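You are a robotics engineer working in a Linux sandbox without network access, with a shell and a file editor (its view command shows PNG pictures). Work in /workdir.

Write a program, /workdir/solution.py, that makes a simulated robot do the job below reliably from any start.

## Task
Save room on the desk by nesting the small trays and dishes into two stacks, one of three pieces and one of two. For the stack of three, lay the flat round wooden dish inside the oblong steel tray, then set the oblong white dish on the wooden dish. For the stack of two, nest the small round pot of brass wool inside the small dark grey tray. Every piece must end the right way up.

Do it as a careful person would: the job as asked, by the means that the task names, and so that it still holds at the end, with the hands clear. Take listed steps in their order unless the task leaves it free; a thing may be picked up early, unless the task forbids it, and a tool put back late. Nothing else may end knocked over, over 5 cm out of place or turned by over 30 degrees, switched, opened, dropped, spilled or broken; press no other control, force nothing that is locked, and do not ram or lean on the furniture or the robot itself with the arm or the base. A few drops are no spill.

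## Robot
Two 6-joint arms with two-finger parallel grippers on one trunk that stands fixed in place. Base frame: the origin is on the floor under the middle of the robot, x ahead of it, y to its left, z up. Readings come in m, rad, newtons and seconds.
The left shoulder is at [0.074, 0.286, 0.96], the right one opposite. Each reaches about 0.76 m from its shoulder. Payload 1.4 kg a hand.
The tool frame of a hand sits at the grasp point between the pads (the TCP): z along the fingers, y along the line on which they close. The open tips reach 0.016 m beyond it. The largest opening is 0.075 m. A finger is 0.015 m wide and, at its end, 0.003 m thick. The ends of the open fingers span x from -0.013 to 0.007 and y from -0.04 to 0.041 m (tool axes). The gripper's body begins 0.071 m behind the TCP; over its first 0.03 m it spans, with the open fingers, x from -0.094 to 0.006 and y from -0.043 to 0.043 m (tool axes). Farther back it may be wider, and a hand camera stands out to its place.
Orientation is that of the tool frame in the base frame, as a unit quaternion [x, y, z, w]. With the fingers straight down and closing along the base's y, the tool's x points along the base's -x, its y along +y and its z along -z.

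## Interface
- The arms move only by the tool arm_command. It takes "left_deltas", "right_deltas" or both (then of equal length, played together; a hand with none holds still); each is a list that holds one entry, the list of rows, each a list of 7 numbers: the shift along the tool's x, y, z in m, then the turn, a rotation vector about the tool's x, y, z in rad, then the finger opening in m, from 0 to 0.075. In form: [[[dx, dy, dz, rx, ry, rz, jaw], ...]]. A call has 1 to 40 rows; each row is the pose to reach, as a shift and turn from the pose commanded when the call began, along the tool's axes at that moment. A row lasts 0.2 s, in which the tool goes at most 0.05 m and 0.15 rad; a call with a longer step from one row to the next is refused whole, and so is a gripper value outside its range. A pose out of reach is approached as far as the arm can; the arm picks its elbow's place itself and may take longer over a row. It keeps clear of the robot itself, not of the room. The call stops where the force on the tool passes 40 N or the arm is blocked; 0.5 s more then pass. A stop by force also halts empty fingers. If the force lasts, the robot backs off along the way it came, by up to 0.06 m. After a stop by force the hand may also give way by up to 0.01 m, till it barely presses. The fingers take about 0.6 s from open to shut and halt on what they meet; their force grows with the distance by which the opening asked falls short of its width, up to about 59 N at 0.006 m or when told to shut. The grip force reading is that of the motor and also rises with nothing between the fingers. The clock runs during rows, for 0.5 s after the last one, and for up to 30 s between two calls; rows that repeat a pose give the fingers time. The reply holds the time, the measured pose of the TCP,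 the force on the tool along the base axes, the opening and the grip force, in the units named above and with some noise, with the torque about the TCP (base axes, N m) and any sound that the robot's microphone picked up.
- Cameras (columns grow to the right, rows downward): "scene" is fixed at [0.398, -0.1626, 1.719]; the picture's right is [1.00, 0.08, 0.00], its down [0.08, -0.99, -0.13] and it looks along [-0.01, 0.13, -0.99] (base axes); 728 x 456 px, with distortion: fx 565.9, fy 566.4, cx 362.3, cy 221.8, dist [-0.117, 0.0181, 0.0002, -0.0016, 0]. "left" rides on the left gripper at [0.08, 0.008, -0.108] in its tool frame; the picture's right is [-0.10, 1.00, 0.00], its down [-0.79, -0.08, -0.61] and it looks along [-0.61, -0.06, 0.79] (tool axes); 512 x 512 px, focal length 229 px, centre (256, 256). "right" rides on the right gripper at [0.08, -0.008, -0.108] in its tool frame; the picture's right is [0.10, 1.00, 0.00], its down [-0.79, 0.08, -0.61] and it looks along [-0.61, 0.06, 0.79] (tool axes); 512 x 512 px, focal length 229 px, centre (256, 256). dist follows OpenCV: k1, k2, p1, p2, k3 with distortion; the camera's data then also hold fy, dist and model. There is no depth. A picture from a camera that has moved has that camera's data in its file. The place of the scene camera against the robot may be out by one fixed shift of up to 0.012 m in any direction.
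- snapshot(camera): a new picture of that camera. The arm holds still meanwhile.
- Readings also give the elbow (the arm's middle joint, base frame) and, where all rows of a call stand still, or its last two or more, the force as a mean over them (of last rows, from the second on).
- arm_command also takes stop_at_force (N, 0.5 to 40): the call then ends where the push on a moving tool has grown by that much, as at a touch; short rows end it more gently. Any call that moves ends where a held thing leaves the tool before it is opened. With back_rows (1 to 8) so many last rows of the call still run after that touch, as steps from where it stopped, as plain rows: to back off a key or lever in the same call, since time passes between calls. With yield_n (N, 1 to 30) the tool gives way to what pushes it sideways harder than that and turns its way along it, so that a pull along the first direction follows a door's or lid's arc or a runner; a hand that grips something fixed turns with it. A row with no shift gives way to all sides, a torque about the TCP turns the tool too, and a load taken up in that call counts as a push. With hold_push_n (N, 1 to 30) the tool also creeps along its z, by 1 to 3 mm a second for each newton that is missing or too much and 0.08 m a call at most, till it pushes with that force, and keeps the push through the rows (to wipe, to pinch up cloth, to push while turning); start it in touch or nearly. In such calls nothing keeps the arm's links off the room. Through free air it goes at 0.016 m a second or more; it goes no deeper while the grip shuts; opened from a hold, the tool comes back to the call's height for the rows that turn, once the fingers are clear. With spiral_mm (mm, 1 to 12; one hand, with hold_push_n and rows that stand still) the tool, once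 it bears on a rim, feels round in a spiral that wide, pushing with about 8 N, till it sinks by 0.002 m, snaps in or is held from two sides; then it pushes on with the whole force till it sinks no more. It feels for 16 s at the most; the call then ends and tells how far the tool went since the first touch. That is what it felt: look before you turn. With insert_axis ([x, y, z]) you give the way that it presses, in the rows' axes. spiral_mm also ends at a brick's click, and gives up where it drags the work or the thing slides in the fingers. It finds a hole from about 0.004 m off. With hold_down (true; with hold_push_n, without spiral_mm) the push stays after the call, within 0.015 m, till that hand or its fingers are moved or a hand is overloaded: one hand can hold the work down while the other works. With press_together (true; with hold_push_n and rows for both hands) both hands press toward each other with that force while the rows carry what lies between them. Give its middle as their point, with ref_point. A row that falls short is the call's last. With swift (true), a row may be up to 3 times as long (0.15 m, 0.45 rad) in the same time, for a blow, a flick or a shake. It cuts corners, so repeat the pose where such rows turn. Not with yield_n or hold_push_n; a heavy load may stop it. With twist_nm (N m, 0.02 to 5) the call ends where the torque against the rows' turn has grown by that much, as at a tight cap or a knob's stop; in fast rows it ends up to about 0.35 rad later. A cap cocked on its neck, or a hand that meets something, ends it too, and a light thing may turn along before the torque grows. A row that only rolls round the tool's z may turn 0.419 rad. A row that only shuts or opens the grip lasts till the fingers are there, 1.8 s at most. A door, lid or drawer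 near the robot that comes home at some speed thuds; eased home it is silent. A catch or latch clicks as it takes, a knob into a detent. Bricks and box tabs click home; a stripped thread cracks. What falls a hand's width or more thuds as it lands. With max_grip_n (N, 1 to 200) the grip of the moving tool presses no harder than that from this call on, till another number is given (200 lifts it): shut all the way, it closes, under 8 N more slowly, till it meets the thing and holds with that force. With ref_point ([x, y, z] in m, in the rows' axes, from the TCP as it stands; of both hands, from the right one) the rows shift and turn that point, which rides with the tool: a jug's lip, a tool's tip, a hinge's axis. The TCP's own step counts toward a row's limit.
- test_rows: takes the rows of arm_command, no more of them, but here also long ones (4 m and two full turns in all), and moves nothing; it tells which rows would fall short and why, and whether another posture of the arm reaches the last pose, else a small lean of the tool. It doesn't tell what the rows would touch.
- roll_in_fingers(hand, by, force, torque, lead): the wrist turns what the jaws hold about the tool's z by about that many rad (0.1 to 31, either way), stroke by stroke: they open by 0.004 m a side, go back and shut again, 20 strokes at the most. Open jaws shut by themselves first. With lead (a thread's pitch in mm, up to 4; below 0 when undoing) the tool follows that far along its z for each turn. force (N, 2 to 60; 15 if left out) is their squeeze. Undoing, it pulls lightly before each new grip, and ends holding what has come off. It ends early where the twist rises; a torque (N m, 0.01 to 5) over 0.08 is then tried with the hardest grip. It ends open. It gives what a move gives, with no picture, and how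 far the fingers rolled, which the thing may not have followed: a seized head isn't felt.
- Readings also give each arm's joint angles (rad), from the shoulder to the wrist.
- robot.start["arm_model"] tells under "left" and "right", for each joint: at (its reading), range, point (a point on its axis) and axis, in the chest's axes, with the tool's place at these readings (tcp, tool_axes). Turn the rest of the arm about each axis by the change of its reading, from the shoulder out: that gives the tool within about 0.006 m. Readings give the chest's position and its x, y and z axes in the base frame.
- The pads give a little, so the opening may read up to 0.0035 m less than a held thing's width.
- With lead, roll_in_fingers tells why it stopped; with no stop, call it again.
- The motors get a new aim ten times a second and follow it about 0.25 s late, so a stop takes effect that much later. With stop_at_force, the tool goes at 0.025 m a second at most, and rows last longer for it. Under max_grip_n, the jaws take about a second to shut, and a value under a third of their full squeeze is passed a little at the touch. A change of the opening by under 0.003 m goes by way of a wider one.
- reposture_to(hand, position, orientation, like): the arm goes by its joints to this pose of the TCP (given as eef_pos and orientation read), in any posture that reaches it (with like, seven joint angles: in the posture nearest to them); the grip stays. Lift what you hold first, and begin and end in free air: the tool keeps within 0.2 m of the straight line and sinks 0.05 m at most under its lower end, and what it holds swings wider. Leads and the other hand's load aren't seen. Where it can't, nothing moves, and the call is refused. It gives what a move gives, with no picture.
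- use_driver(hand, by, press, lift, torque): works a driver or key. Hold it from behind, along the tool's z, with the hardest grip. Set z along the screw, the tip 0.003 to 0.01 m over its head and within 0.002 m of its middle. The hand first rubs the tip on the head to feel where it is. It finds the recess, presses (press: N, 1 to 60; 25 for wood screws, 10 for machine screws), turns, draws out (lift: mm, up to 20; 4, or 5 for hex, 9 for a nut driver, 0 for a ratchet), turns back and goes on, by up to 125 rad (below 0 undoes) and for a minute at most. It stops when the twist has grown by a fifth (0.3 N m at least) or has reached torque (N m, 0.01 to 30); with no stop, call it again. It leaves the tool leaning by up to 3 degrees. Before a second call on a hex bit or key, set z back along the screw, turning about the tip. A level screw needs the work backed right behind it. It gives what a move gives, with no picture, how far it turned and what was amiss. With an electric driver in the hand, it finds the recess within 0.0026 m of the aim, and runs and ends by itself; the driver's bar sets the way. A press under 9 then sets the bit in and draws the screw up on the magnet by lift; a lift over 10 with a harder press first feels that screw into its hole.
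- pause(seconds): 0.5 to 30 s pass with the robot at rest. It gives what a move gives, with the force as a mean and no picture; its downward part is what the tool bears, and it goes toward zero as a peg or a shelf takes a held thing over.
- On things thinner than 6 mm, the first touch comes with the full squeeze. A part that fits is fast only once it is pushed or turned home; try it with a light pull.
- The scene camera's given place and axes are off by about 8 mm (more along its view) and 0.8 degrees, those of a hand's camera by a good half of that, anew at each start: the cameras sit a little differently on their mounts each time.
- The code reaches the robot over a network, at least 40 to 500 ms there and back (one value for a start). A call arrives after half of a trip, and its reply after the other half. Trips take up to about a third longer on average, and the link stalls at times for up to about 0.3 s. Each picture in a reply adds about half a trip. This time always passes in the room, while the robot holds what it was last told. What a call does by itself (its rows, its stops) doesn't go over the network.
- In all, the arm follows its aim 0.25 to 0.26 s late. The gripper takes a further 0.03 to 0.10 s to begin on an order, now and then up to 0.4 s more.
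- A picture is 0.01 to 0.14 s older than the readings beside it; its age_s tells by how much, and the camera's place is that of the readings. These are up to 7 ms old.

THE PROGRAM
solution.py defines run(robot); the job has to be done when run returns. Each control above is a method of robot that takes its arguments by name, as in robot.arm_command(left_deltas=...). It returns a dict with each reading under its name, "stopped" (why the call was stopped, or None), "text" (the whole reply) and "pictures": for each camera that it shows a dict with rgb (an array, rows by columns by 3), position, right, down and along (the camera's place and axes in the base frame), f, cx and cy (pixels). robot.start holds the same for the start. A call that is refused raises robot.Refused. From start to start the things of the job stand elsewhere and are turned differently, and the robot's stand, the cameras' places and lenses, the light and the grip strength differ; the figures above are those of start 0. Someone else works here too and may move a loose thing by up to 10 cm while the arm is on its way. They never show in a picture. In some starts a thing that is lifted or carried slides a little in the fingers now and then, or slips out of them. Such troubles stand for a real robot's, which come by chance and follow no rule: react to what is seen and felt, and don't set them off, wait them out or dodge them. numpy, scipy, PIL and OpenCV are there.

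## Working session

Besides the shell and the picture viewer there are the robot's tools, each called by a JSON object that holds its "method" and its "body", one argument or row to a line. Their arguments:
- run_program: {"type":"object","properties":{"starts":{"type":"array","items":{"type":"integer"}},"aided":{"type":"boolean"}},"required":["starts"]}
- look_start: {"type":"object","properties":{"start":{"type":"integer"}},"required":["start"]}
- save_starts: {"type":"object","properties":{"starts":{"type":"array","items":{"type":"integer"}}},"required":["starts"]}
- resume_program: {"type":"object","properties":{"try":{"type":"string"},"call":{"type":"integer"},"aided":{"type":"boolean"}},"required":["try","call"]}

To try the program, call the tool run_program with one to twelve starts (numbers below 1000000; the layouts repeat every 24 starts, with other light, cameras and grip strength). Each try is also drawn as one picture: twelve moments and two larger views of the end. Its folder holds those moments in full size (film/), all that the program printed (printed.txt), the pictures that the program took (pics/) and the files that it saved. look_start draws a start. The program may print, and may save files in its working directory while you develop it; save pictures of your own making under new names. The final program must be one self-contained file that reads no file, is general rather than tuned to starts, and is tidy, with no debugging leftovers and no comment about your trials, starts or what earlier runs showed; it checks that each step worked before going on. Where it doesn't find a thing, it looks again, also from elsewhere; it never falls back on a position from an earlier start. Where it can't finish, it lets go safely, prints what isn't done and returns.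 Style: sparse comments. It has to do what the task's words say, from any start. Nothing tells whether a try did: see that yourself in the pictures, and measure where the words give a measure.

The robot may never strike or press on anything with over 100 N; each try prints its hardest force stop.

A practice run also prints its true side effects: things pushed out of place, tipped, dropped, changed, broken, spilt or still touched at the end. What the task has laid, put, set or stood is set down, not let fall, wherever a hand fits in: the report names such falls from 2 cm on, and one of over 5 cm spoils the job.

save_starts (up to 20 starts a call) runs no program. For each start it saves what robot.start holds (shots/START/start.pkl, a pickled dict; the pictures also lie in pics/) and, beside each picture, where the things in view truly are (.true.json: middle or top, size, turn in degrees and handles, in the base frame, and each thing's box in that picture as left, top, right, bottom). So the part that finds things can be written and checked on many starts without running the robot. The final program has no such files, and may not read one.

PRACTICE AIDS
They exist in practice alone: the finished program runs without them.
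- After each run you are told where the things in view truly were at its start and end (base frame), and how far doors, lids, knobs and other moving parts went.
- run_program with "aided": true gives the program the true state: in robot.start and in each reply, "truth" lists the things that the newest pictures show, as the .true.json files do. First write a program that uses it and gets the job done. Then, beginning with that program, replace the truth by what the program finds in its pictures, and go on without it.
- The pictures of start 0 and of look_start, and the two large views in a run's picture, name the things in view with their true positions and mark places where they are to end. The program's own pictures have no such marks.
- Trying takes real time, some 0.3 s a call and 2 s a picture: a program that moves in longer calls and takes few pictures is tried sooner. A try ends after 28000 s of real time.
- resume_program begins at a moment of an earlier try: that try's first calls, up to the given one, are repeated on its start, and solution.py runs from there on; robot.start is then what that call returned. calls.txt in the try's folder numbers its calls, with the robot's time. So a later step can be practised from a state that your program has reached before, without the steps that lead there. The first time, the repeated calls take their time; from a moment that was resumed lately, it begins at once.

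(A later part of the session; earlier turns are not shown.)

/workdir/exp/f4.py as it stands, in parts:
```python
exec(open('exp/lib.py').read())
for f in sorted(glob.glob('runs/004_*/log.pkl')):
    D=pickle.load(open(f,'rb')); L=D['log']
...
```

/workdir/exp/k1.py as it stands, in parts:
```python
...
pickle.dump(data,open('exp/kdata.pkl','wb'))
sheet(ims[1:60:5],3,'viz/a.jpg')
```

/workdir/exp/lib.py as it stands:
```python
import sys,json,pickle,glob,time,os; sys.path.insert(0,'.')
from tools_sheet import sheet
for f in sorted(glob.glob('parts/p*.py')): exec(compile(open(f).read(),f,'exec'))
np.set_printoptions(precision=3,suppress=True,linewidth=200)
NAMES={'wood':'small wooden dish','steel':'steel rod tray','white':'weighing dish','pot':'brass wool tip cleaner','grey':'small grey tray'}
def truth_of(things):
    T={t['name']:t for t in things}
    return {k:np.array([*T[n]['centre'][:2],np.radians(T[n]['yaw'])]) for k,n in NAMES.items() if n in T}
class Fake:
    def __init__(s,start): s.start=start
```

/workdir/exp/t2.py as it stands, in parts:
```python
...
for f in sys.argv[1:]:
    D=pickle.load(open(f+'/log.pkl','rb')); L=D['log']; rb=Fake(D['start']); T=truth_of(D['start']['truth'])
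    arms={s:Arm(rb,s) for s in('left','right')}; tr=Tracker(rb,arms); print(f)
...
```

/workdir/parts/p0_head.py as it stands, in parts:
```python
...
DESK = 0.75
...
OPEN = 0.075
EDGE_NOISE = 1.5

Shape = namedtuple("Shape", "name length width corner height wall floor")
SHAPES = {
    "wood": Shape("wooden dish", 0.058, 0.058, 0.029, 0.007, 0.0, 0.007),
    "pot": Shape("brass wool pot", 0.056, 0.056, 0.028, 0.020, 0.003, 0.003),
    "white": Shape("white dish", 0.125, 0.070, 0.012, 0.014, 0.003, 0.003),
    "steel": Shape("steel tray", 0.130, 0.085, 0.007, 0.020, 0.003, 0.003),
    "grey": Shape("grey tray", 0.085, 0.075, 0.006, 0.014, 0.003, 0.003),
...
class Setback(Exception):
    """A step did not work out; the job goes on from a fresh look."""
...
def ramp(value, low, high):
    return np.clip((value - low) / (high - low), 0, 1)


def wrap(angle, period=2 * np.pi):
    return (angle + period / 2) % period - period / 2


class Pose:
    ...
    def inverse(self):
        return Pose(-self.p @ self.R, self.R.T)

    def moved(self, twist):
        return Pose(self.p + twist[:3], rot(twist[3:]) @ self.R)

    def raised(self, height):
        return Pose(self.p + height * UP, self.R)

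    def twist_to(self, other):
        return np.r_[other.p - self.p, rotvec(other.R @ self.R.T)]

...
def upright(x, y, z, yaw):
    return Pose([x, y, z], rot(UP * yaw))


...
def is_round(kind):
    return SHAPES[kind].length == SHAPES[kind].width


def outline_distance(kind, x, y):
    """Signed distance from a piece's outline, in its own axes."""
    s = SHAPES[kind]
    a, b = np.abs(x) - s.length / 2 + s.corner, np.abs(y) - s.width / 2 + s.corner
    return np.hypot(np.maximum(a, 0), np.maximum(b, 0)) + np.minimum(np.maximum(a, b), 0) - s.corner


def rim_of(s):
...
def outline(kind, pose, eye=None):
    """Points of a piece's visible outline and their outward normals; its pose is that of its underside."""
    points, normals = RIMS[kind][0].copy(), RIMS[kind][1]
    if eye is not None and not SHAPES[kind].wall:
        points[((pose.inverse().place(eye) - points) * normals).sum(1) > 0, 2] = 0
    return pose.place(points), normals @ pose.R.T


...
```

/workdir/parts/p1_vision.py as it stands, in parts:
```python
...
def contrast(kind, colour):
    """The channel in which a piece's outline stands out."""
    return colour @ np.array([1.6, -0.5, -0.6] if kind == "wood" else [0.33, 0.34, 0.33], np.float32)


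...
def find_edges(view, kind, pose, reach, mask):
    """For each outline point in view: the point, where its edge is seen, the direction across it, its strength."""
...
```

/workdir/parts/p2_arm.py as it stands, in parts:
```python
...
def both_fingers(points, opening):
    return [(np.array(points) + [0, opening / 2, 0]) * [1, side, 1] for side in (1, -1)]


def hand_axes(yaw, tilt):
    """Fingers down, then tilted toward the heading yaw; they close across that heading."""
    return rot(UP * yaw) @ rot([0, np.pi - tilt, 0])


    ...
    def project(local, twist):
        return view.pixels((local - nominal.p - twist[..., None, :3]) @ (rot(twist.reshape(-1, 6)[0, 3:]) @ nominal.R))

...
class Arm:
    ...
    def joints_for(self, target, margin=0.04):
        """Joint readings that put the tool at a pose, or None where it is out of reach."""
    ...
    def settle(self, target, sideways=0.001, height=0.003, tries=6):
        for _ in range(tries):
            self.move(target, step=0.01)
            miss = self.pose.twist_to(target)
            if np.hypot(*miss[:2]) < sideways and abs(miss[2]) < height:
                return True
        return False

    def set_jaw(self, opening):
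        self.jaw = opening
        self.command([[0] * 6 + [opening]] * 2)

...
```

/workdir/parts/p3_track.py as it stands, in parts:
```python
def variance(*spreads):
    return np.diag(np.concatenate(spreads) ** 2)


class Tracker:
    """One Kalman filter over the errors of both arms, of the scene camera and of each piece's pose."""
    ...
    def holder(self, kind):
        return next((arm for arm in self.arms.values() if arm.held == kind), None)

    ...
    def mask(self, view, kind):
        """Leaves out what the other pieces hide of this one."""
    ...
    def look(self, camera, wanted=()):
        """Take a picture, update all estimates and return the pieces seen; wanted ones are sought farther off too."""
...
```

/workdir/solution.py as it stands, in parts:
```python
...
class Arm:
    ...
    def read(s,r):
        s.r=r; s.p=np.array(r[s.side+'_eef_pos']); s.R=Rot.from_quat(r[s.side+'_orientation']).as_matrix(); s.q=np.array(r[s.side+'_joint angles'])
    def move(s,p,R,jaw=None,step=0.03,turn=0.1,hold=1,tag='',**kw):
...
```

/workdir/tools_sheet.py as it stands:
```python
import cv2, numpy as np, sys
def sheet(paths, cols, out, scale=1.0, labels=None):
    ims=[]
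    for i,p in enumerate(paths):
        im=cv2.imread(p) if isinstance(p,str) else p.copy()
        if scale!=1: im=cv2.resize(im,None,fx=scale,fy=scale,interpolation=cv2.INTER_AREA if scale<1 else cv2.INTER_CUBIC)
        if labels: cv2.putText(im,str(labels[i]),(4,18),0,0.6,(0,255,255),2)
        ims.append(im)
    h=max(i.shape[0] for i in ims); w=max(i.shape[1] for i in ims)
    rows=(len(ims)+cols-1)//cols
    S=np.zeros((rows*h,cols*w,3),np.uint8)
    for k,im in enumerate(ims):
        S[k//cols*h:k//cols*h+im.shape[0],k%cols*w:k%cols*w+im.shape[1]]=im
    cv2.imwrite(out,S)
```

```bash
cd /workdir; cat > parts/p4_job.py <<'EOF'


STEPS = (("wood", "steel", 0.003), ("white", "steel", 0.010), ("pot", "grey", 0.003))  # piece, tray, height in it
TIP_HEIGHT = {"wood": 0.0, "white": 0.006, "pot": 0.008}
CARRY = 0.034
PARKED = {"left": Pose([0.3, 0.42, 1.0], hand_axes(0.3, 0)), "right": Pose([0.3, -0.45, 0.98], hand_axes(-0.3, 0))}

Plan = namedtuple("Plan", "arm grip turn")


def grip_on(kind, yaw, tilt, wall=0):
    """A piece's pose in the tool frame: round ones are held across, the white dish by one long wall."""
    axes, s = hand_axes(yaw, tilt), SHAPES[kind]
    p = [0, wall * (s.width - s.wall) / 2, 0] - axes @ PAD
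    p[2] = TIP_HEIGHT[kind] - (TIPS @ axes.T)[:, 2].min()
    return Pose(p, axes).inverse()


def backed(pose, distance):
    """Drawn back, half along the fingers and half upward."""
    return Pose(pose.p + distance * (UP - pose.R[:, 2]) / 2, pose.R)


class Job:
    def __init__(self, robot):
        self.robot = robot
        self.arms = {side: Arm(robot, side) for side in PARKED}
        self.tracker = Tracker(robot, self.arms)

    def park(self, arm):
        if np.linalg.norm(arm.pose.p - PARKED[arm.side].p) > 0.05:
            arm.move(PARKED[arm.side], step=0.045)

    def survey(self):
        for arm in self.arms.values():
            self.park(arm)
        return self.tracker.look("scene", SHAPES)

    def seat(self, tray, height, turn):
        pose = self.tracker.pose(tray)
        return upright(*pose.p[:2], DESK + height, pose.yaw + turn)

    def crowding(self, tool, opening, kinds):
        """How far the fingers and the camera come within a safe margin of these pieces' walls."""
        edge = np.array([np.add(a, np.subtract(b, a) * t) for a, b, _ in FINGER_EDGES for t in (0, 0.25, 0.5, 0.75)])
        points = tool.place(np.vstack(both_fingers(edge, opening) + [[[0.1, y, -0.095] for y in (-0.03, 0, 0.03)]]))
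        worst = 0.0
        for kind in kinds:
            x, y, z = self.tracker.pose(kind).inverse().place(points).T
            s = SHAPES[kind]
            gap = np.maximum(np.abs(outline_distance(kind, x, y) + s.wall / 2) - s.wall / 2, z - s.height)
            worst = max(worst, 0.008 - gap.min())
        return worst

    def strain(self, arm, tool):
        """A cost for reaching down to a pose; infinite where the arm can't."""
        costs = []
        for pose in (tool, tool.raised(0.05)):
            q = arm.joints_for(pose)
            if q is None or pose.place(np.array([0.11, 0, -0.11]))[0] < 0.2:
                return np.inf
            room = np.minimum(q - arm.limits[:, 0], arm.limits[:, 1] - q).min()
            costs.append(ramp(q[2], 0.8, 0.35) + ramp(room, 0.25, 0) + 0.1 * abs(q[5]) + 0.2 * abs(q[4] - np.pi / 2))
        return max(costs)

    def plans(self, kind, tray, height):
        """The ways to take a piece and to put it in its tray, easiest first."""
        piece, found = self.tracker.pose(kind), []
        others = [other for other in self.tracker.poses if other != kind]
        for arm in self.arms.values():
            def bearing(pose):
                return np.arctan2(*(pose.p - arm.points[0])[1::-1]) - pose.yaw

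            for tilt in np.radians([-15, 0, 8, 15, 22, 28, 34, 40, 46]):
                if is_round(kind):
                    swings = np.radians([0, -15, 15, -35, 35, -60, 60])
                    families = [([bearing(piece) + swing for swing in swings], 0)]
                else:
                    families = [([yaw], wall) for yaw in (0, np.pi) for wall in (-1, 1)]
                for yaws, wall in families:
                    def pick_cost(yaw):
                        tool = piece @ grip_on(kind, yaw, tilt, wall).inverse()
                        return self.strain(arm, tool) + 200 * self.crowding(tool, self.jaw_for(kind), others)

                    cost, yaw = min((pick_cost(yaw), yaw) for yaw in yaws)
                    if cost == np.inf:
                        continue
                    grip = grip_on(kind, yaw, tilt, wall)
                    turns = bearing(self.tracker.pose(tray)) + swings - yaw if is_round(kind) else (0, np.pi)
                    for turn in turns:
                        tool = self.seat(tray, height, turn) @ grip.inverse()
                        tight = self.crowding(tool, SHAPES[kind].width, [tray]) if is_round(kind) else 0
                        total = cost + self.strain(arm, tool) + 60 * tight + 1.5 * abs(tilt) + 2 * tilt ** 2
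                        found.append((total, Plan(arm, grip, turn)))
        return sorted((option for option in found if option[0] < np.inf), key=lambda option: option[0])

    @staticmethod
    def jaw_for(kind):
        return OPEN if is_round(kind) else 0.03

    def see(self, arm, *kinds):
        seen = self.tracker.look(arm.side, kinds)
        for kind in kinds:
            if kind not in seen:
                raise Setback(f"the {SHAPES[kind].name} is not in sight")

    def pick(self, kind, plan):
        arm = plan.arm

        def grasp():
            return self.tracker.pose(kind) @ plan.grip.inverse()

        arm.jaw = OPEN
        for distance in (0.15, 0.08):
            arm.move(backed(grasp(), distance))
            self.see(arm, kind)
        arm.jaw = self.jaw_for(kind)
        arm.move(backed(grasp(), 0.035))
        self.see(arm, kind)
        arm.settle(backed(grasp(), 0.02), sideways=0.0015)
        arm.move(grasp(), step=0.01, free=kind != "wood")
        self.see(arm, kind)
        arm.set_jaw(0.0)
        arm.held, arm.grip = kind, arm.pose.inverse() @ self.tracker.pose(kind)
        arm.move(arm.pose.raised(CARRY), step=0.015)
        self.see(arm, kind)

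    def let_go(self, arm):
        kind = arm.held
        self.tracker.put(kind, self.tracker.pose(kind), Tracker.LOOSE / 2)
        arm.held = None
        arm.set_jaw(arm.opening + 0.008)
        arm.move(arm.pose.raised(0.035), step=0.015)
        arm.jaw = OPEN
        arm.move(backed(arm.pose, 0.05))

    def place(self, kind, tray, height, plan):
        arm = plan.arm

        def tool(above):
            return self.seat(tray, height, plan.turn).raised(above) @ arm.grip.inverse()

        arm.move(tool(CARRY - height))
        self.see(arm, kind, tray)
        arm.settle(tool(SHAPES[tray].height + 0.006 - height))
        self.see(arm, kind, tray)
        arm.settle(tool(SHAPES[tray].height + 0.003 - height), sideways=0.0007)
        arm.move(tool(-0.001), step=0.006, free=False)
        self.tracker.look(arm.side)
        self.let_go(arm)
        self.tracker.look(arm.side)


def run(robot):
    job = Job(robot)
    for kind, tray, height in STEPS:
        job.survey()
        plan = job.plans(kind, tray, height)[0][1]
        job.pick(kind, plan)
        job.place(kind, tray, height, plan)
    job.survey()
EOF
cat > exp/dev.py <<'EOF'


# ---- development wrapper ----
import pickle, os, time, traceback
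NAMES={'wood':'small wooden dish','steel':'steel rod tray','white':'weighing dish','pot':'brass wool tip cleaner','grey':'small grey tray'}
DEV=dict(n=0,calls=[],truth={},quality={},view=None,rgb=None,last=None)
def say(*a): print('%3d'%DEV['n'],*a,file=open('say.txt','a'))
def mm(v): return '('+','.join('%.1f'%(x*1e3) for x in v)+')'
def dg(v): return '('+','.join('%.1f'%np.degrees(x) for x in v)+')'
class Recorder:
    def __init__(s,robot): s.robot=robot; s.start=robot.start; s.Refused=robot.Refused; s.note(robot.start)
    def note(s,r):
        if r.get('pictures'): DEV['truth']={k:t for t in r.get('truth',[]) for k,n in NAMES.items() if t['name']==n}
    def __getattr__(s,name):
        def call(**kw):
            r=getattr(s.robot,name)(**kw); DEV['n']+=1; DEV['calls'].append((name,kw,r)); s.note(r)
            if name=='snapshot': DEV['rgb']=r['pictures'][kw['camera']]['rgb']
            if name=='arm_command':
                DEV['last']=r
                if r['stopped']: say('STOPPED',r['stopped'])
                for k in r:
                    if 'sound' in k or 'short' in k or 'hear' in k: say('NOTE',k,r[k])
            return r
        return call
def _wrap(cls,name,after=None,before=None):
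    f=getattr(cls,name)
    def g(*a,**k):
        if before: before(*a,**k)
        r=f(*a,**k)
        if after: after(r,*a,**k)
        return r
    setattr(cls,name,g)
def _moved(r,arm,target,*a,**k):
    m=target.twist_to(arm.pose); L=DEV['last']
    say('  move',arm.side[0],'to',mm(target.p-UP*DESK),'err',mm(m[:3]),dg(m[3:]),'F',L[arm.side+'_force'],'open %.1f'%(arm.opening*1e3),'' if k.get('free',True) else 'contact')
_wrap(Arm,'move',_moved)
_wrap(Arm,'set_jaw',lambda r,arm,o,*a,**k: say('  jaw',arm.side[0],'%.1f'%(o*1e3),'-> %.1f'%(arm.opening*1e3),DEV['last'][arm.side+'_finger_force'],'F',DEV['last'][arm.side+'_force'],'z %.1f'%((arm.pose.p[2]-DESK)*1e3)))
_wrap(Tracker,'view',lambda r,*a: (DEV.update(view=r),DEV['quality'].clear()))
_wrap(Tracker,'absorb',lambda r,tr,c,v,res: DEV['quality'].update(res.quality))
def _looked(seen,tr,camera,wanted=(),*a,**kw):
    v=DEV['view']; im=(255*(DEV['rgb'][...,::-1]/255.)**0.7).astype('uint8'); im=cv2.resize(im,None,fx=2,fy=2,interpolation=cv2.INTER_CUBIC)
    for k in tr.poses:
        P=outline(k,tr.pose(k),v.pose.p)[0]
        if ((P-v.pose.p)@v.pose.R[:,2]).min()>0.02:
            for u in (v.project(P)+0.5)*2-0.5:
                if np.abs(u).max()<3000: cv2.circle(im,np.round(u).astype(int),1,(0,255,0) if k in seen else (0,0,255),-1)
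    cv2.imwrite('v%03d_%s.jpg'%(DEV['n'],camera[0]),im)
    out=[]
    for k in SHAPES:
        t=DEV['truth'].get(k)
        if k in seen and (k in wanted or tr.holder(k) or tr.pose(k).p[2]>DESK+0.001):
            p=tr.pose(k); s='%s q%.2f z%.1f l%.1f'%(k,DEV['quality'].get(k,0),(p.p[2]-DESK)*1e3,np.degrees(p.lean))
            if t: s+=' e'+mm(p.place(UP*SHAPES[k].height/2)-t['centre'])+('' if is_round(k) else '%.1f'%np.degrees(wrap(p.yaw-np.radians(t['yaw']),np.pi)))+' T%s'%t['tilt']
            if tr.holder(k): s+=' grip'+mm(tr.holder(k).grip.p)
            out.append(s)
        elif k in seen: out.append(k)
        elif k in wanted: out.append(k+' MISSING')
    say('look',camera[0],'|'.join(out))
_wrap(Tracker,'look',_looked)
_run=run
def run(robot):
    try: _run(Recorder(robot))
    except Exception: say(traceback.format_exc()); print(traceback.format_exc()[-300:])
    finally: pickle.dump(dict(start=robot.start,calls=DEV['calls']),open('rec.pkl','wb'))
EOF
cat > build.sh <<'EOF'
#!/bin/sh
cd /workdir
cat parts/p*.py "$@" > solution.py
python -c "import ast;ast.parse(open('solution.py').read())"
EOF
chmod +x build.sh; ./build.sh exp/dev.py
cat > exp/pl.py <<'EOF'
exec(open('exp/lib.py').read())
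for n in range(24):
    st=pickle.load(open(f'shots/{n}/start.pkl','rb')); T={}
    for f in glob.glob(f'shots/{n}/pics/*.true.json'): T.update(truth_of(json.load(open(f))['things']))
    job=Job(Fake(st)); job.tracker.poses={k:upright(t[0],t[1],DESK,t[2]) for k,t in T.items()}; out=[]; t0=time.time()
    for kind,tray,h in STEPS:
        if kind not in T or tray not in T: out.append('?'); continue
        P=job.plans(kind,tray,h)
        if not P: out.append(kind+' NONE'); continue
        c,p=P[0]; out.append('%s %s c%.1f t%.0f n%d'%(kind,p.arm.side[0],c,np.degrees(np.arcsin(-p.grip.R[0,2])),len(P)))
    print(n,' | '.join(out),'%.1fs'%(time.time()-t0),flush=True)
EOF
python exp/pl.py
```

```text
0 wood r c1.8 t34 n26 | white l c0.2 t0 n61 | pot r c1.3 t28 n34 3.3s
1 wood r c1.4 t28 n26 | white l c0.8 t-15 n3 | pot r c1.3 t22 n34 3.3s
2 wood r c1.1 t22 n40 | white l c0.1 t0 n10 | pot r c1.0 t22 n43 3.1s
3 wood r c0.6 t15 n42 | white l c0.0 t0 n35 | pot r c0.9 t22 n33 3.4s
4 wood r c1.7 t34 n17 | white l c0.9 t15 n14 | pot r c1.3 t28 n24 3.5s
5 wood r c1.2 t28 n24 | white l c0.1 t0 n16 | pot r c1.2 t28 n53 2.9s
6 wood r c2.0 t40 n8 | white l c0.8 t15 n11 | pot r c3.0 t46 n3 4.3s
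7 wood r c0.9 t22 n33 | white l c0.4 t8 n10 | pot r c1.6 t34 n23 3.8s
8 wood r c0.9 t22 n42 | white l c0.0 t0 n23 | pot r c0.7 t15 n62 2.6s
9 wood r c1.2 t28 n24 | white l c0.4 t0 n30 | pot r c1.6 t34 n17 2.9s
10 wood r c1.0 t15 n42 | white l c0.3 t0 n53 | pot r c1.5 t28 n33 3.0s
11 wood r c1.2 t28 n29 | white l c0.0 t0 n2 | pot r c1.2 t28 n32 3.6s
12 wood r c1.9 t34 n18 | white l c0.1 t0 n12 | pot r c0.9 t22 n53 3.3s
13 wood r c1.2 t22 n33 | white r c1.6 t22 n3 | pot r c1.6 t34 n19 2.5s
14 wood r c1.2 t28 n24 | white l c0.3 t8 n15 | pot r c1.5 t28 n37 3.1s
15 wood r c1.2 t28 n27 | white l c0.8 t15 n29 | pot r c2.0 t40 n11 3.1s
16 wood r c2.8 t46 n3 | white l c0.1 t0 n21 | pot r c1.4 t28 n36 3.7s
17 wood r c1.6 t28 n22 | white l c0.2 t0 n28 | pot r c0.6 t15 n55 3.3s
18 wood r c1.5 t28 n20 | white l c0.8 t8 n1 | pot r c2.0 t34 n13 2.5s
19 wood r c1.2 t28 n31 | white l c1.0 t22 n6 | pot r c1.8 t34 n13 2.7s
20 wood r c1.2 t28 n24 | white l c0.3 t0 n25 | pot r c1.6 t34 n28 2.7s
21 wood r c0.9 t22 n33 | white l c0.4 t8 n12 | pot r c1.3 t28 n35 3.8s
22 wood r c0.9 t22 n40 | white l c0.2 t0 n15 | pot r c1.0 t22 n60 3.1s
23 wood r c1.9 t34 n15 | white l c0.2 t0 n21 | pot r c1.2 t28 n27 2.5s
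```

{"method": "run_program", "body": {
  "starts": [3],
  "aided": true
}}

```text
start 3: the program ran to its end; ended at 32 s after 17 calls; force stops 0; side effects: coaster is still touched; picture: runs/008_start3/film.png
truly, at the start (base frame, m): small wooden dish middle [0.527, -0.228, 0.753], turned -22.0 degrees; steel rod tray middle [0.417, 0.092, 0.76], turned -45.0 degrees; weighing dish middle [0.312, 0.063, 0.757], turned 137.0 degrees; brass wool tip cleaner middle [0.4, -0.144, 0.76], turned -75.0 degrees; small grey tray middle [0.595, -0.132, 0.757], turned -47.0 degrees; small copper square middle [0.414, 0.315, 0.764], turned -37.0 degrees; heatproof tile middle [0.414, 0.315, 0.756], turned -45.0 degrees; solder wire reel middle [0.279, 0.357, 0.764], turned -45.0 degrees; mobile phone middle [0.598, 0.124, 0.754], turned -52.0 degrees; rechargeable battery middle [0.141, 0.353, 0.757], turned -45.0 degrees; photos disc middle [0.668, 0.018, 0.756], turned -25.0 degrees; photos disc holder middle [0.668, 0.018, 0.754], turned -38.0 degrees
truly, at the end (base frame, m): small wooden dish middle [0.424, 0.086, 0.784], turned 17.0 degrees; steel rod tray middle [0.417, 0.092, 0.76], turned -45.0 degrees; weighing dish middle [0.312, 0.063, 0.757], turned 137.0 degrees; brass wool tip cleaner middle [0.4, -0.144, 0.76], turned -75.0 degrees; small grey tray middle [0.595, -0.132, 0.757], turned -47.0 degrees; mobile phone middle [0.598, 0.124, 0.754], turned -52.0 degrees; small copper square middle [0.414, 0.315, 0.764], turned -37.0 degrees; heatproof tile middle [0.414, 0.315, 0.756], turned -45.0 degrees; solder wire reel middle [0.279, 0.357, 0.764], turned -45.0 degrees; soldering iron lead middle [0.258, 0.478, 0.757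]; soldering iron middle [0.433, 0.522, 0.788], turned -45.0 degrees; photos disc middle [0.668, 0.018, 0.756], turned -25.0 degrees; photos disc holder middle [0.668, 0.018, 0.754], turned -38.0 degrees; soldering station switch middle [0.365, 0.57, 0.786], turned to -11.0 degrees (shut -11.0, open 11.0); soldering heat dial middle [0.324, 0.598, 0.79], turned to 0.0 degrees (shut 0.0, open 240.0); soldering iron rest middle [0.414, 0.506, 0.772], turned -45.0 degrees
truly, parts that move: soldering station switch turns from -11 (shut) to 11 (open) degrees: -11 at the start, -11 to -11 on the way, -11 at the end; soldering heat dial turns from 0 (shut) to 240 (open) degrees: 0 at the start, 0 to 0 on the way, 0 at the end
plan)
    ~~~~~~~~~^^^^^^^^^^^^^^^^^^^^^^^^^^
  File "solution.py", line 834, in place
    self.see(arm, kind, tray)
    ~~~~~~~~^^^^^^^^^^^^^^^^^
  File "solution.py", line 795, in see
    raise Setback(f"the {SHAPES[kind].name} is not in sight")
<run_path>.Setback: the wooden dish is not in sight
```

```bash
cd /workdir; cat $(ls -d runs/* | tail -1)/say.txt | cut -c1-230
```

```text
  1   move l to (300.0,420.0,250.0) err (-5.5,0.0,1.7) (0.4,0.2,0.3) F [-2.1, -0.7, -1.3] open 75.1 
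  2   move r to (300.0,-450.0,230.0) err (-0.2,1.6,0.2) (0.4,0.1,-0.1) F [-2.2, 0.3, -0.7] open 75.2 
  3 look s wood q0.85 z0.0 l0.0 e(4.2,7.9,0.5) T0|pot q0.97 z0.0 l0.0 e(3.0,8.1,0.0) T0|white q1.00 z-0.0 l0.0 e(1.3,7.5,-0.0)0.3 T0|steel q0.87 z-0.0 l0.0 e(2.0,8.5,-0.0)0.3 T0|grey q0.96 z0.0 l0.0 e(3.3,9.1,0.0)0.3 T0
  4   move r to (499.1,-225.6,161.6) err (0.2,-2.8,-1.2) (-0.3,-0.1,-0.3) F [-4.4, -1.4, -1.6] open 75.2 
  5 look r wood q0.63 z0.0 l0.0 e(3.8,6.6,0.5) T0|grey
  6   move r to (511.6,-224.6,94.2) err (0.3,2.6,-0.8) (-0.1,-0.2,0.0) F [0.4, 0.5, 1.2] open 75.2 
  7 look r wood q0.63 z-0.0 l0.0 e(4.3,6.9,0.5) T0|grey
  8   move r to (520.5,-222.9,50.8) err (-4.2,-1.5,-0.2) (-0.4,0.3,-0.3) F [-3.9, -0.4, 0.0] open 75.2 
  9 look r wood q0.67 z-0.0 l0.0 e(4.7,6.8,0.5) T0|grey
 10   move r to (523.6,-222.6,36.3) err (-0.7,1.2,-0.7) (0.1,-0.2,0.4) F [-2.4, -0.7, 1.8] open 75.2 
 11   move r to (527.3,-222.0,17.0) err (-0.1,-0.6,2.4) (-0.1,0.2,-0.1) F [-5.2, 0.3, 2.4] open 75.2 contact
 12 look r wood q0.47 z-0.1 l0.0 e(5.0,6.6,0.4) T0
 13   jaw r 0.0 -> 55.8 58.5 F [-4.7, -0.5, 3.0] z 19.0
 14   move r to (529.5,-224.3,53.0) err (0.1,-0.6,0.2) (0.0,0.0,0.0) F [-1.2, 0.1, -1.4] open 55.8 
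 15 look r wood q0.75 z34.7 l1.6 e(6.2,8.0,1.2) T1 grip(2.6,0.4,18.7)
 16   move r to (416.7,94.9,52.2) err (1.4,-1.0,-0.1) (0.2,0.1,-0.1) F [-3.8, -6.0, 0.2] open 55.8 
 17 look r wood MISSING|steel q0.68 z0.2 l0.0 e(-1.5,3.0,0.2)0.4 T0
 17 Traceback (most recent call last):
  File "solution.py", line 913, in run
    try: _run(Recorder(robot))
         ~~~~^^^^^^^^^^^^^^^^^
  File "solution.py", line 850, in run
    job.place(kind, tray, height, plan)
    ~~~~~~~~~^^^^^^^^^^^^^^^^^^^^^^^^^^
  File "solution.py", line 834, in place
    self.see(arm, kind, tray)
    ~~~~~~~~^^^^^^^^^^^^^^^^^
  File "solution.py", line 795, in see
    raise Setback(f"the {SHAPES[kind].name} is not in sight")
<run_path>.Setback: the wooden dish is not in sight
```

```bash
cd /workdir; wc -l parts/*; cat > vs.py <<'EOF'
import sys,glob,cv2
sys.path.insert(0,'.')
from tools_sheet import sheet
# usage: vs.py run n n n ... [-c x0,y0,x1,y1] [-k cols] [-s scale]
a=sys.argv[1:]; opt={'-c':'0,200,1024,800','-k':'2','-s':'0.6'}
for k in list(opt):
    if k in a: i=a.index(k); opt[k]=a[i+1]; del a[i:i+2]
x0,y0,x1,y1=map(int,opt['-c'].split(',')); ims=[];lab=[]; run=None
for n in a:
    if ':' in n: run,n=n.split(':')
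    f=glob.glob(f'runs/{run}*/v{int(n):03d}_*.jpg')[0]; im=cv2.imread(f)
    ims.append(cv2.resize(im,(x1-x0,y1-y0),interpolation=cv2.INTER_AREA) if f.endswith('_s.jpg') else im[y0:y1,x0:x1]); lab.append(f[5:-4])
sheet(ims,int(opt['-k']),'viz/a.jpg',float(opt['-s']),lab)
EOF
python vs.py 008:9 12 15 17
```

```text
  127 parts/p0_head.py
  184 parts/p1_vision.py
  195 parts/p2_arm.py
  184 parts/p3_track.py
  161 parts/p4_job.py
  851 total
```

View /workdir/viz/a.jpg

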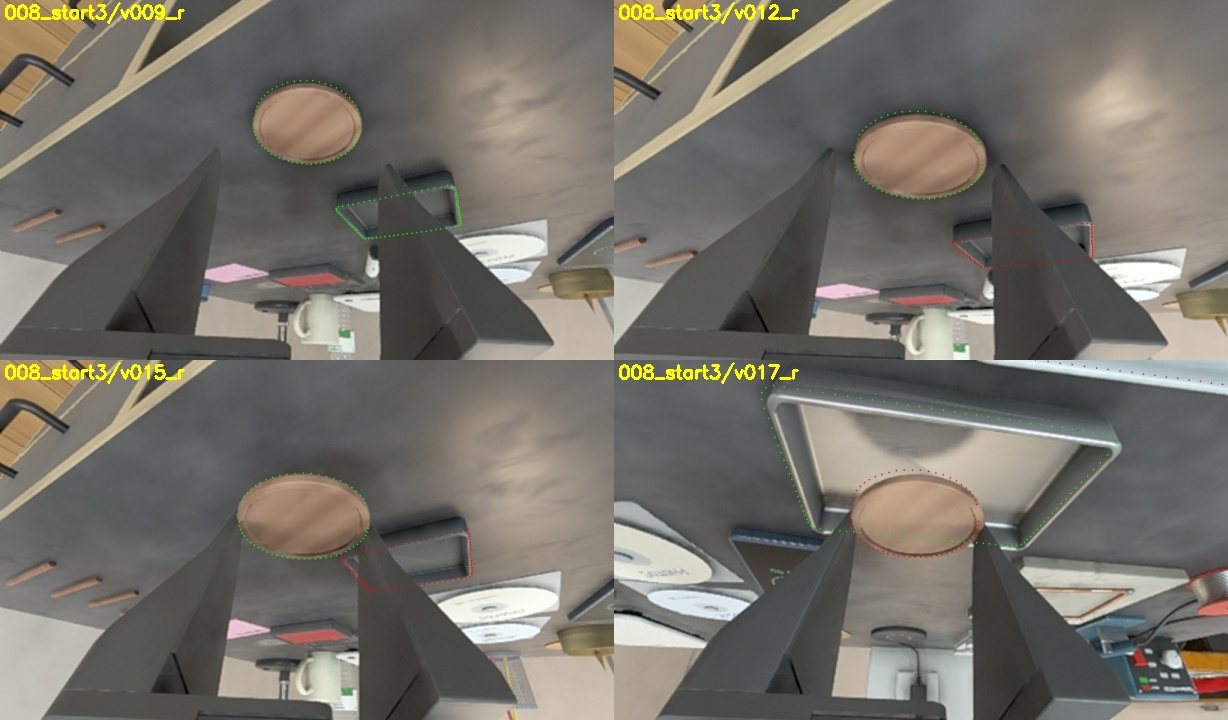

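```bash
cd /workdir; python - <<'EOF'
import cv2,sys
from tools_sheet import sheet
import glob
fs=sorted(glob.glob('runs/008_start3/pics/*right.png')); print(fs)
ims=[cv2.resize(cv2.imread(f)[180:280,190:330],None,fx=4.5,fy=4.5,interpolation=cv2.INTER_CUBIC) for f in fs[-3:]]
fs=sorted(glob.glob('runs/005_start0/pics/*left.png')); print(fs)
im=cv2.imread(fs[-1]); ims.append(cv2.resize(im[130:330,110:390],None,fx=2.25,fy=2.25,interpolation=cv2.INTER_CUBIC))
sheet(ims,2,'viz/a.jpg')
EOF
```

```text
['runs/008_start3/pics/000_right.png', 'runs/008_start3/pics/006_right.png', 'runs/008_start3/pics/008_right.png', 'runs/008_start3/pics/011_right.png', 'runs/008_start3/pics/014_right.png', 'runs/008_start3/pics/018_right.png', 'runs/008_start3/pics/021_right.png']
['runs/005_start0/pics/000_left.png', 'runs/005_start0/pics/014_left.png', 'runs/005_start0/pics/016_left.png', 'runs/005_start0/pics/018_left.png', 'runs/005_start0/pics/021_left.png', 'runs/005_start0/pics/027_left.png', 'runs/005_start0/pics/030_left.png', 'runs/005_start0/pics/035_left.png', 'runs/005_start0/pics/041_left.png', 'runs/005_start0/pics/045_left.png']
```

View /workdir/viz/a.jpg

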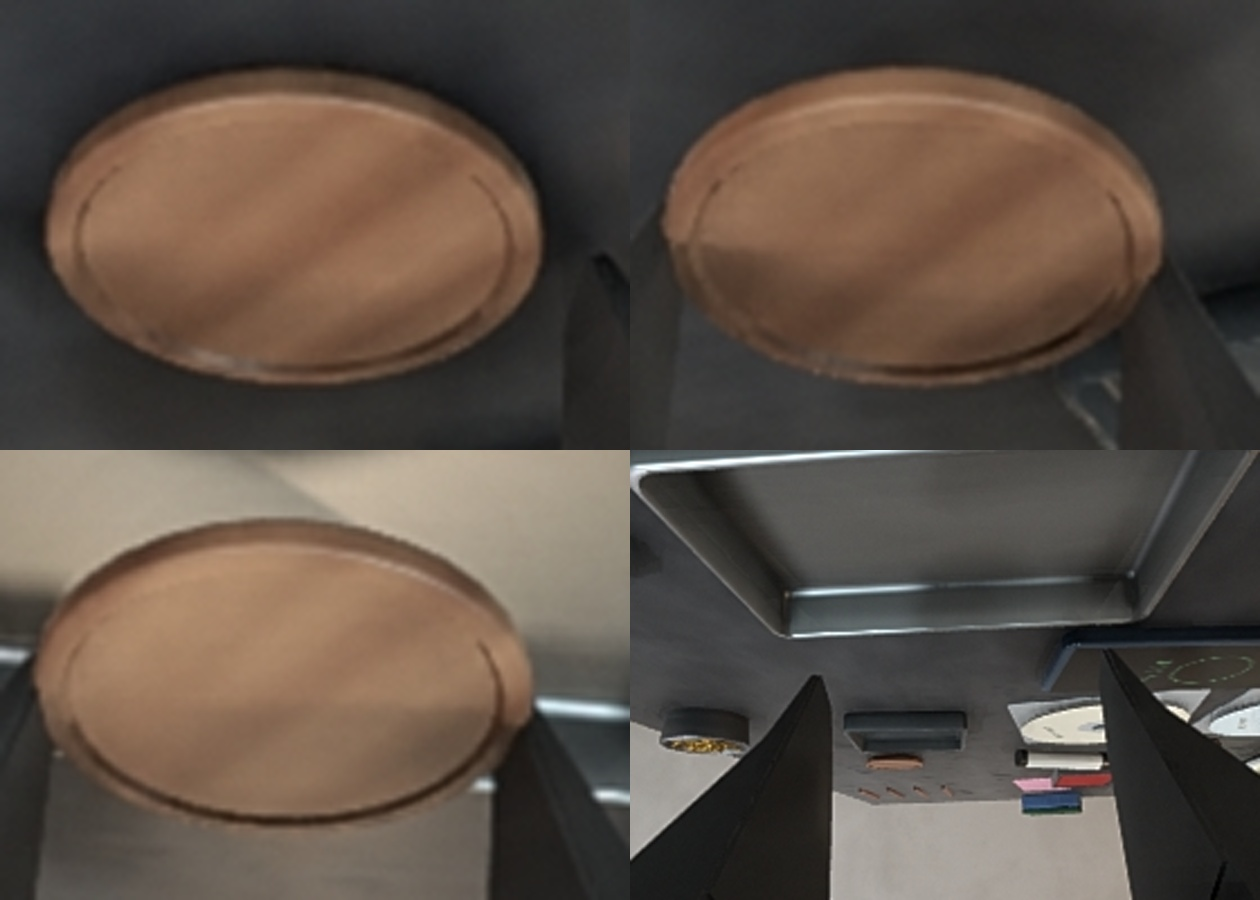

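```bash
cd /workdir; cat > exp/sh.py <<'EOF'
exec(open('exp/lib.py').read())
if len(sys.argv)>1: exec(sys.argv[1])
RIMS = {kind: rim_of(shape) for kind, shape in SHAPES.items()}
R={}; QQ={}
_m=Tracker.absorb
def absorb(s,c,v,r):
    if c!='scene':
        start=v.pose; v.pose=start.moved(r.twist[:6])
        for i,k in enumerate(r.quality,1):
            pose=s.pose(k).moved(r.twist[6*i:6*i+6]); QQ.setdefault(k,[]).append(r.quality[k])
            if np.linalg.norm(pose.p-v.pose.p)>0.24: continue
            P,tg,ac,st=find_edges(v,k,pose,2.5,s.mask(v,k))
            A,N=outline(k,pose,v.pose.p); idx=np.argmin(np.linalg.norm(P[:,None]-A[None],axis=2),1); N=N[idx]
            uv=v.project(P); sc=((v.project(P+N*1e-3)-uv)*ac).sum(1); miss=((tg-uv)*ac).sum(1)
            e=v.pose.p-P; e/=np.linalg.norm(e,axis=1,keepdims=True); f=(e*N).sum(1); n0=RIMS[k][1][idx]
            for j in range(len(P)):
                if st[j]>0.5 and sc[j]>0.4:
                    part='round' if is_round(k) else 'end' if abs(n0[j,0])>0.999 else 'side' if abs(n0[j,1])>0.999 else 'corner'
                    R.setdefault((k,part,'near' if f[j]>0.25 else 'far' if f[j]<-0.25 else 'lat'),[]).append(miss[j]/sc[j])
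        v.pose=start
    _m(s,c,v,r)
Tracker.absorb=absorb
for f in sorted(glob.glob('runs/004_*')):
    D=pickle.load(open(f+'/log.pkl','rb')); L=D['log']; rb=Fake(D['start']); T=truth_of(D['start']['truth'])
    for e in L:
        if e['kind']=='snap' and e['cam']=='scene': T.update(truth_of(e['r']['truth'])); break
    arms={s:Arm(rb,s) for s in('left','right')}; tr=Tracker(rb,arms); tr.poses={k:upright(t[0],t[1],DESK,t[2]) for k,t in T.items()}
    for k in T: tr.put(k,tr.poses[k],variance([0.001,0.001,0.0002,0.002,0.002,0.02]))
    for e in L:
        if e['kind']=='move':
            for a in arms.values(): a.read(e['r'])
            continue
        if e['cam']=='scene': continue
        rb.snapshot=lambda camera: e['r']
        tr.look(e['cam'],[k for k in SHAPES if k in e['tag']])
for k in SHAPES:
    print(k,len(QQ[k]),'q %.2f/%.2f'%(np.median(QQ[k]),np.percentile(QQ[k],10)),' '.join('%s-%s %.2f'%(p,w,np.median(v)) for (kk,p,w),v in sorted(R.items()) if kk==k))
EOF
python - <<'EOF'
s=open('parts/p0_head.py').read()
s=s.replace("""        points[((pose.inverse().place(eye) - points) * normals).sum(1) > 0, 2] = 0
""","""        points[((pose.inverse().place(eye) - points) * normals).sum(1) > 0, 2] = ROUNDING
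""").replace("EDGE_NOISE = 1.5\n","EDGE_NOISE = 1.5\nROUNDING = 0.002\n")
open('parts/p0_head.py','w').write(s)
s=open('parts/p1_vision.py').read()
s=s.replace("[1.6, -0.5, -0.6] if","WOOD_CH if")+"WOOD_CH=[1.6,-0.5,-0.6]\n"
open('parts/p1_vision.py','w').write(s)
EOF
(python exp/sh.py > /tmp/a.txt &  python exp/sh.py "WOOD_CH=[2.4,-1.9,-0.3]" | head -1 > /tmp/b.txt; wait); cat /tmp/a.txt /tmp/b.txt
```

```text
wood 68 q 0.72/0.50 round-far -0.13 round-lat 0.14 round-near -0.09
pot 67 q 0.89/0.76 round-far 0.11 round-lat 0.06 round-near 0.03
white 54 q 0.85/0.69 corner-far -0.09 corner-lat -0.28 corner-near -0.55 end-far -0.09 end-lat 0.00 side-far 0.13 side-lat 0.08 side-near 0.10
steel 108 q 0.89/0.73 corner-far 0.08 corner-lat -0.05 corner-near -0.17 end-far -0.03 end-lat -0.02 end-near 0.01 side-far 0.02 side-lat -0.00 side-near 0.03
grey 96 q 0.93/0.81 corner-far 0.18 corner-lat 0.02 corner-near 0.07 end-far -0.01 end-near 0.00 side-far 0.08 side-lat 0.05 side-near -0.00
wood 69 q 0.72/0.55 round-far -0.04 round-lat 0.36 round-near -0.06
```

```bash
cd /workdir; sed -i 's/WOOD_CH if/[2.3, -1.7, -0.4] if/; /^WOOD_CH/d' parts/p1_vision.py; sed -i 's/0.125, 0.070, 0.012/0.125, 0.070, 0.013/' parts/p0_head.py; ./build.sh exp/dev.py
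```

```text
(no output)
```

{"method": "run_program", "body": {
  "starts": [3],
  "aided": true
}}

```text
start 3: the program ran to its end; ended at 81 s after 48 calls; force stops 0; side effects: weighing dish is still touched; picture: runs/009_start3/film.png
truly, at the start (base frame, m): small wooden dish middle [0.527, -0.228, 0.753], turned -22.0 degrees; steel rod tray middle [0.417, 0.092, 0.76], turned -45.0 degrees; weighing dish middle [0.312, 0.063, 0.757], turned 137.0 degrees; brass wool tip cleaner middle [0.4, -0.144, 0.76], turned -75.0 degrees; small grey tray middle [0.595, -0.132, 0.757], turned -47.0 degrees; small copper square middle [0.414, 0.315, 0.764], turned -37.0 degrees; heatproof tile middle [0.414, 0.315, 0.756], turned -45.0 degrees; solder wire reel middle [0.279, 0.357, 0.764], turned -45.0 degrees; mobile phone middle [0.598, 0.124, 0.754], turned -52.0 degrees; rechargeable battery middle [0.141, 0.353, 0.757], turned -45.0 degrees; photos disc middle [0.668, 0.018, 0.756], turned -25.0 degrees; photos disc holder middle [0.668, 0.018, 0.754], turned -38.0 degrees
truly, at the end (base frame, m): steel rod tray middle [0.417, 0.092, 0.76], turned -45.0 degrees; weighing dish middle [0.417, 0.1, 0.787], turned 136.0 degrees; brass wool tip cleaner middle [0.4, -0.144, 0.76], turned -75.0 degrees; small grey tray middle [0.595, -0.132, 0.757], turned -47.0 degrees; mobile phone middle [0.598, 0.124, 0.754], turned -52.0 degrees; small copper square middle [0.414, 0.315, 0.764], turned -37.0 degrees; heatproof tile middle [0.414, 0.315, 0.756], turned -45.0 degrees; photos disc middle [0.668, 0.018, 0.756], turned -25.0 degrees; photos disc holder middle [0.668, 0.018, 0.754], turned -38.0 degrees; solder wire reel middle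 [0.279, 0.357, 0.764], turned -45.0 degrees; tin candle middle [0.714, 0.233, 0.765], turned -45.0 degrees; music disc middle [0.767, 0.117, 0.756], turned -25.0 degrees; music disc holder middle [0.767, 0.117, 0.754], turned -49.0 degrees; marker pen middle [0.76, -0.074, 0.759], turned 23.0 degrees; phone charging pad middle [0.679, 0.368, 0.754], turned -45.0 degrees; rubber stamp middle [0.827, 0.007, 0.789], turned -45.0 degrees
truly, parts that move: soldering station switch turns from -11 (shut) to 11 (open) degrees: -11 at the start, -11 to -11 on the way, -11 at the end; soldering heat dial turns from 0 (shut) to 240 (open) degrees: 0 at the start, 0 to 0 on the way, 0 at the end
 plan)
    ~~~~~~~~~^^^^^^^^^^^^^^^^^^^^^^^^^^
  File "solution.py", line 835, in place
    self.see(arm, kind, tray)
    ~~~~~~~~^^^^^^^^^^^^^^^^^
  File "solution.py", line 796, in see
    raise Setback(f"the {SHAPES[kind].name} is not in sight")
<run_path>.Setback: the white dish is not in sight
```

```bash
cd /workdir; tail -n +15 $(ls -d runs/* | tail -1)/say.txt | cut -c1-200
```

```text
 15 look r wood q0.67 z0.1 l0.0 e(4.0,6.6,0.6) T0
 16   jaw r 0.0 -> 55.8 59.1 F [-4.2, -0.4, 0.9] z 17.2
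 17   move r to (527.3,-223.0,51.2) err (-0.2,-0.0,-1.4) (-0.0,0.2,-0.1) F [4.4, 1.1, -1.9] open 55.8 
 18 look r wood q0.86 z31.9 l0.4 e(4.8,6.8,0.4) T0 grip(2.3,0.3,17.9)|grey
 19   move r to (416.7,96.6,51.5) err (-0.7,1.1,0.5) (0.2,0.5,0.0) F [-5.4, -5.5, -0.2] open 55.8 
 20 look r wood q0.62 z31.8 l2.5 e(1.5,6.3,0.3) T0 grip(1.9,-0.9,19.8)|steel q0.76 z0.1 l0.0 e(-0.6,5.3,0.1)0.3 T0
 21   move r to (412.0,92.8,44.9) err (-0.0,-2.1,-4.9) (-0.6,0.0,-0.1) F [5.6, 5.2, -1.4] open 55.8 
 22   move r to (412.0,92.8,44.9) err (0.9,-1.6,-0.1) (-0.3,-0.2,-0.2) F [1.5, 1.4, -2.2] open 55.8 
 23   move r to (412.0,92.8,44.9) err (-0.4,-0.5,-0.3) (0.0,0.3,0.0) F [0.2, -0.1, -1.0] open 55.8 
 24 look r wood q0.74 z24.6 l0.5 e(1.3,7.3,-0.9) T2 grip(1.4,-0.4,20.5)|steel q0.78 z0.2 l0.0 e(-0.8,4.9,0.2)0.2 T0
 25   move r to (411.6,91.3,42.3) err (0.2,-0.1,2.9) (0.0,-0.3,0.1) F [7.3, 8.1, -1.7] open 55.8 
 26   move r to (411.6,91.3,21.3) err (1.2,0.8,1.8) (0.4,-0.1,0.1) F [-3.6, -3.7, 2.7] open 55.8 contact
 27 look r wood q0.59 z5.6 l1.6 e(1.9,6.3,0.1) T3 grip(0.9,0.7,18.7)|steel
 28   jaw r 63.8 -> 63.9 0.1 F [-0.7, 0.0, -0.2] z 23.7
 29   move r to (412.6,93.2,58.7) err (-0.4,0.4,-0.6) (0.2,-0.2,0.0) F [0.6, -0.6, -1.8] open 63.9 
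 30   move r to (405.9,85.2,105.7) err (2.3,-0.6,-1.6) (0.2,-0.3,-0.1) F [3.8, 5.0, -1.7] open 74.8 
 31 look r wood q0.78 z4.1 l0.2 e(1.8,6.1,0.6) T0|steel
 32   move r to (300.0,-450.0,230.0) err (-5.1,4.0,2.8) (-0.5,-0.6,-0.1) F [-5.3, 3.0, -3.3] open 74.8 
 33 look s wood q0.63 z5.1 l0.9 e(0.4,4.8,1.6) T0|pot q0.73 z0.0 l0.0 e(-0.1,4.7,0.0) T0|white q1.00 z0.0 l0.0 e(-1.6,4.1,0.0)0.2 T0|steel q0.88 z0.2 l0.1 e(-1.1,4.5,0.2)0.3 T0|grey q0.94 z-0.2 l0.0 e
 34   move l to (287.7,42.5,172.0) err (1.1,-4.3,-1.9) (-0.4,0.3,0.3) F [-3.2, 3.4, -1.1] open 75.1 
 35 look l wood q0.50 z4.8 l1.0 e(1.1,5.6,1.3) T0|pot|white q0.54 z-0.0 l0.0 e(-1.7,3.4,-0.0)0.8 T0
 36   move l to (287.8,41.6,102.0) err (3.8,-1.0,3.7) (-0.7,-0.0,-0.4) F [-1.7, 1.6, 1.5] open 75.1 
 37 look l wood q0.57 z5.7 l1.0 e(2.4,4.4,2.2) T0|white q0.64 z-0.1 l0.0 e(0.0,7.7,-0.1)0.2 T0|steel
 38   move l to (289.2,46.2,56.9) err (-0.0,-0.5,1.0) (-0.3,-0.3,0.1) F [-0.8, -1.0, 2.4] open 30.0 
 39 look l wood q0.67 z5.9 l1.1 e(3.5,3.7,2.4) T0|white q0.52 z-0.0 l0.0 e(8.5,1.5,-0.0)-0.8 T0|steel
 40   move l to (297.3,40.4,42.0) err (-2.8,1.9,-1.1) (0.7,0.4,-0.2) F [-3.1, 2.8, 0.1] open 30.0 
 41   move l to (297.3,40.4,42.0) err (-0.2,1.0,-1.3) (0.3,0.4,0.2) F [-1.6, 1.3, -0.2] open 30.0 
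 42   move l to (297.3,40.4,22.0) err (0.6,-2.3,4.7) (-0.3,-0.2,-0.4) F [1.9, -1.8, 4.3] open 30.0 
 43 look l wood q0.68 z6.1 l1.2 e(3.7,3.5,2.6) T0|white q0.46 z-0.0 l0.0 e(6.5,-0.4,-0.0)-1.0 T0
 44   jaw l 0.0 -> 1.9 58.9 F [-1.7, 1.8, 5.0] z 26.7
 45   move l to (297.2,39.4,60.7) err (0.2,0.9,-7.0) (0.4,0.4,0.1) F [0.2, 0.6, -1.7] open 1.9 
 46 look l wood q0.72 z6.0 l1.6 e(4.0,3.1,2.5) T0|white q0.49 z28.2 l0.6 e(1.2,5.4,1.2)-1.0 T1 grip(10.5,35.4,25.6)|steel
 47   move l to (401.8,63.0,59.5) err (-1.3,7.4,-4.9) (0.4,0.5,0.2) F [-8.5, 6.0, 0.8] open 1.9 
 48 look l white MISSING|steel MISSING
 48 Traceback (most recent call last):
  File "solution.py", line 914, in run
    try: _run(Recorder(robot))
         ~~~~^^^^^^^^^^^^^^^^^
  File "solution.py", line 851, in run
    job.place(kind, tray, height, plan)
    ~~~~~~~~~^^^^^^^^^^^^^^^^^^^^^^^^^^
  File "solution.py", line 835, in place
    self.see(arm, kind, tray)
    ~~~~~~~~^^^^^^^^^^^^^^^^^
  File "solution.py", line 796, in see
    raise Setback(f"the {SHAPES[kind].name} is not in sight")
<run_path>.Setback: the white dish is not in sight
```

```bash
cd /workdir; python vs.py 009:35 37 39 43 46 48 -c 0,100,1024,760
```

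```text
(no output)
```

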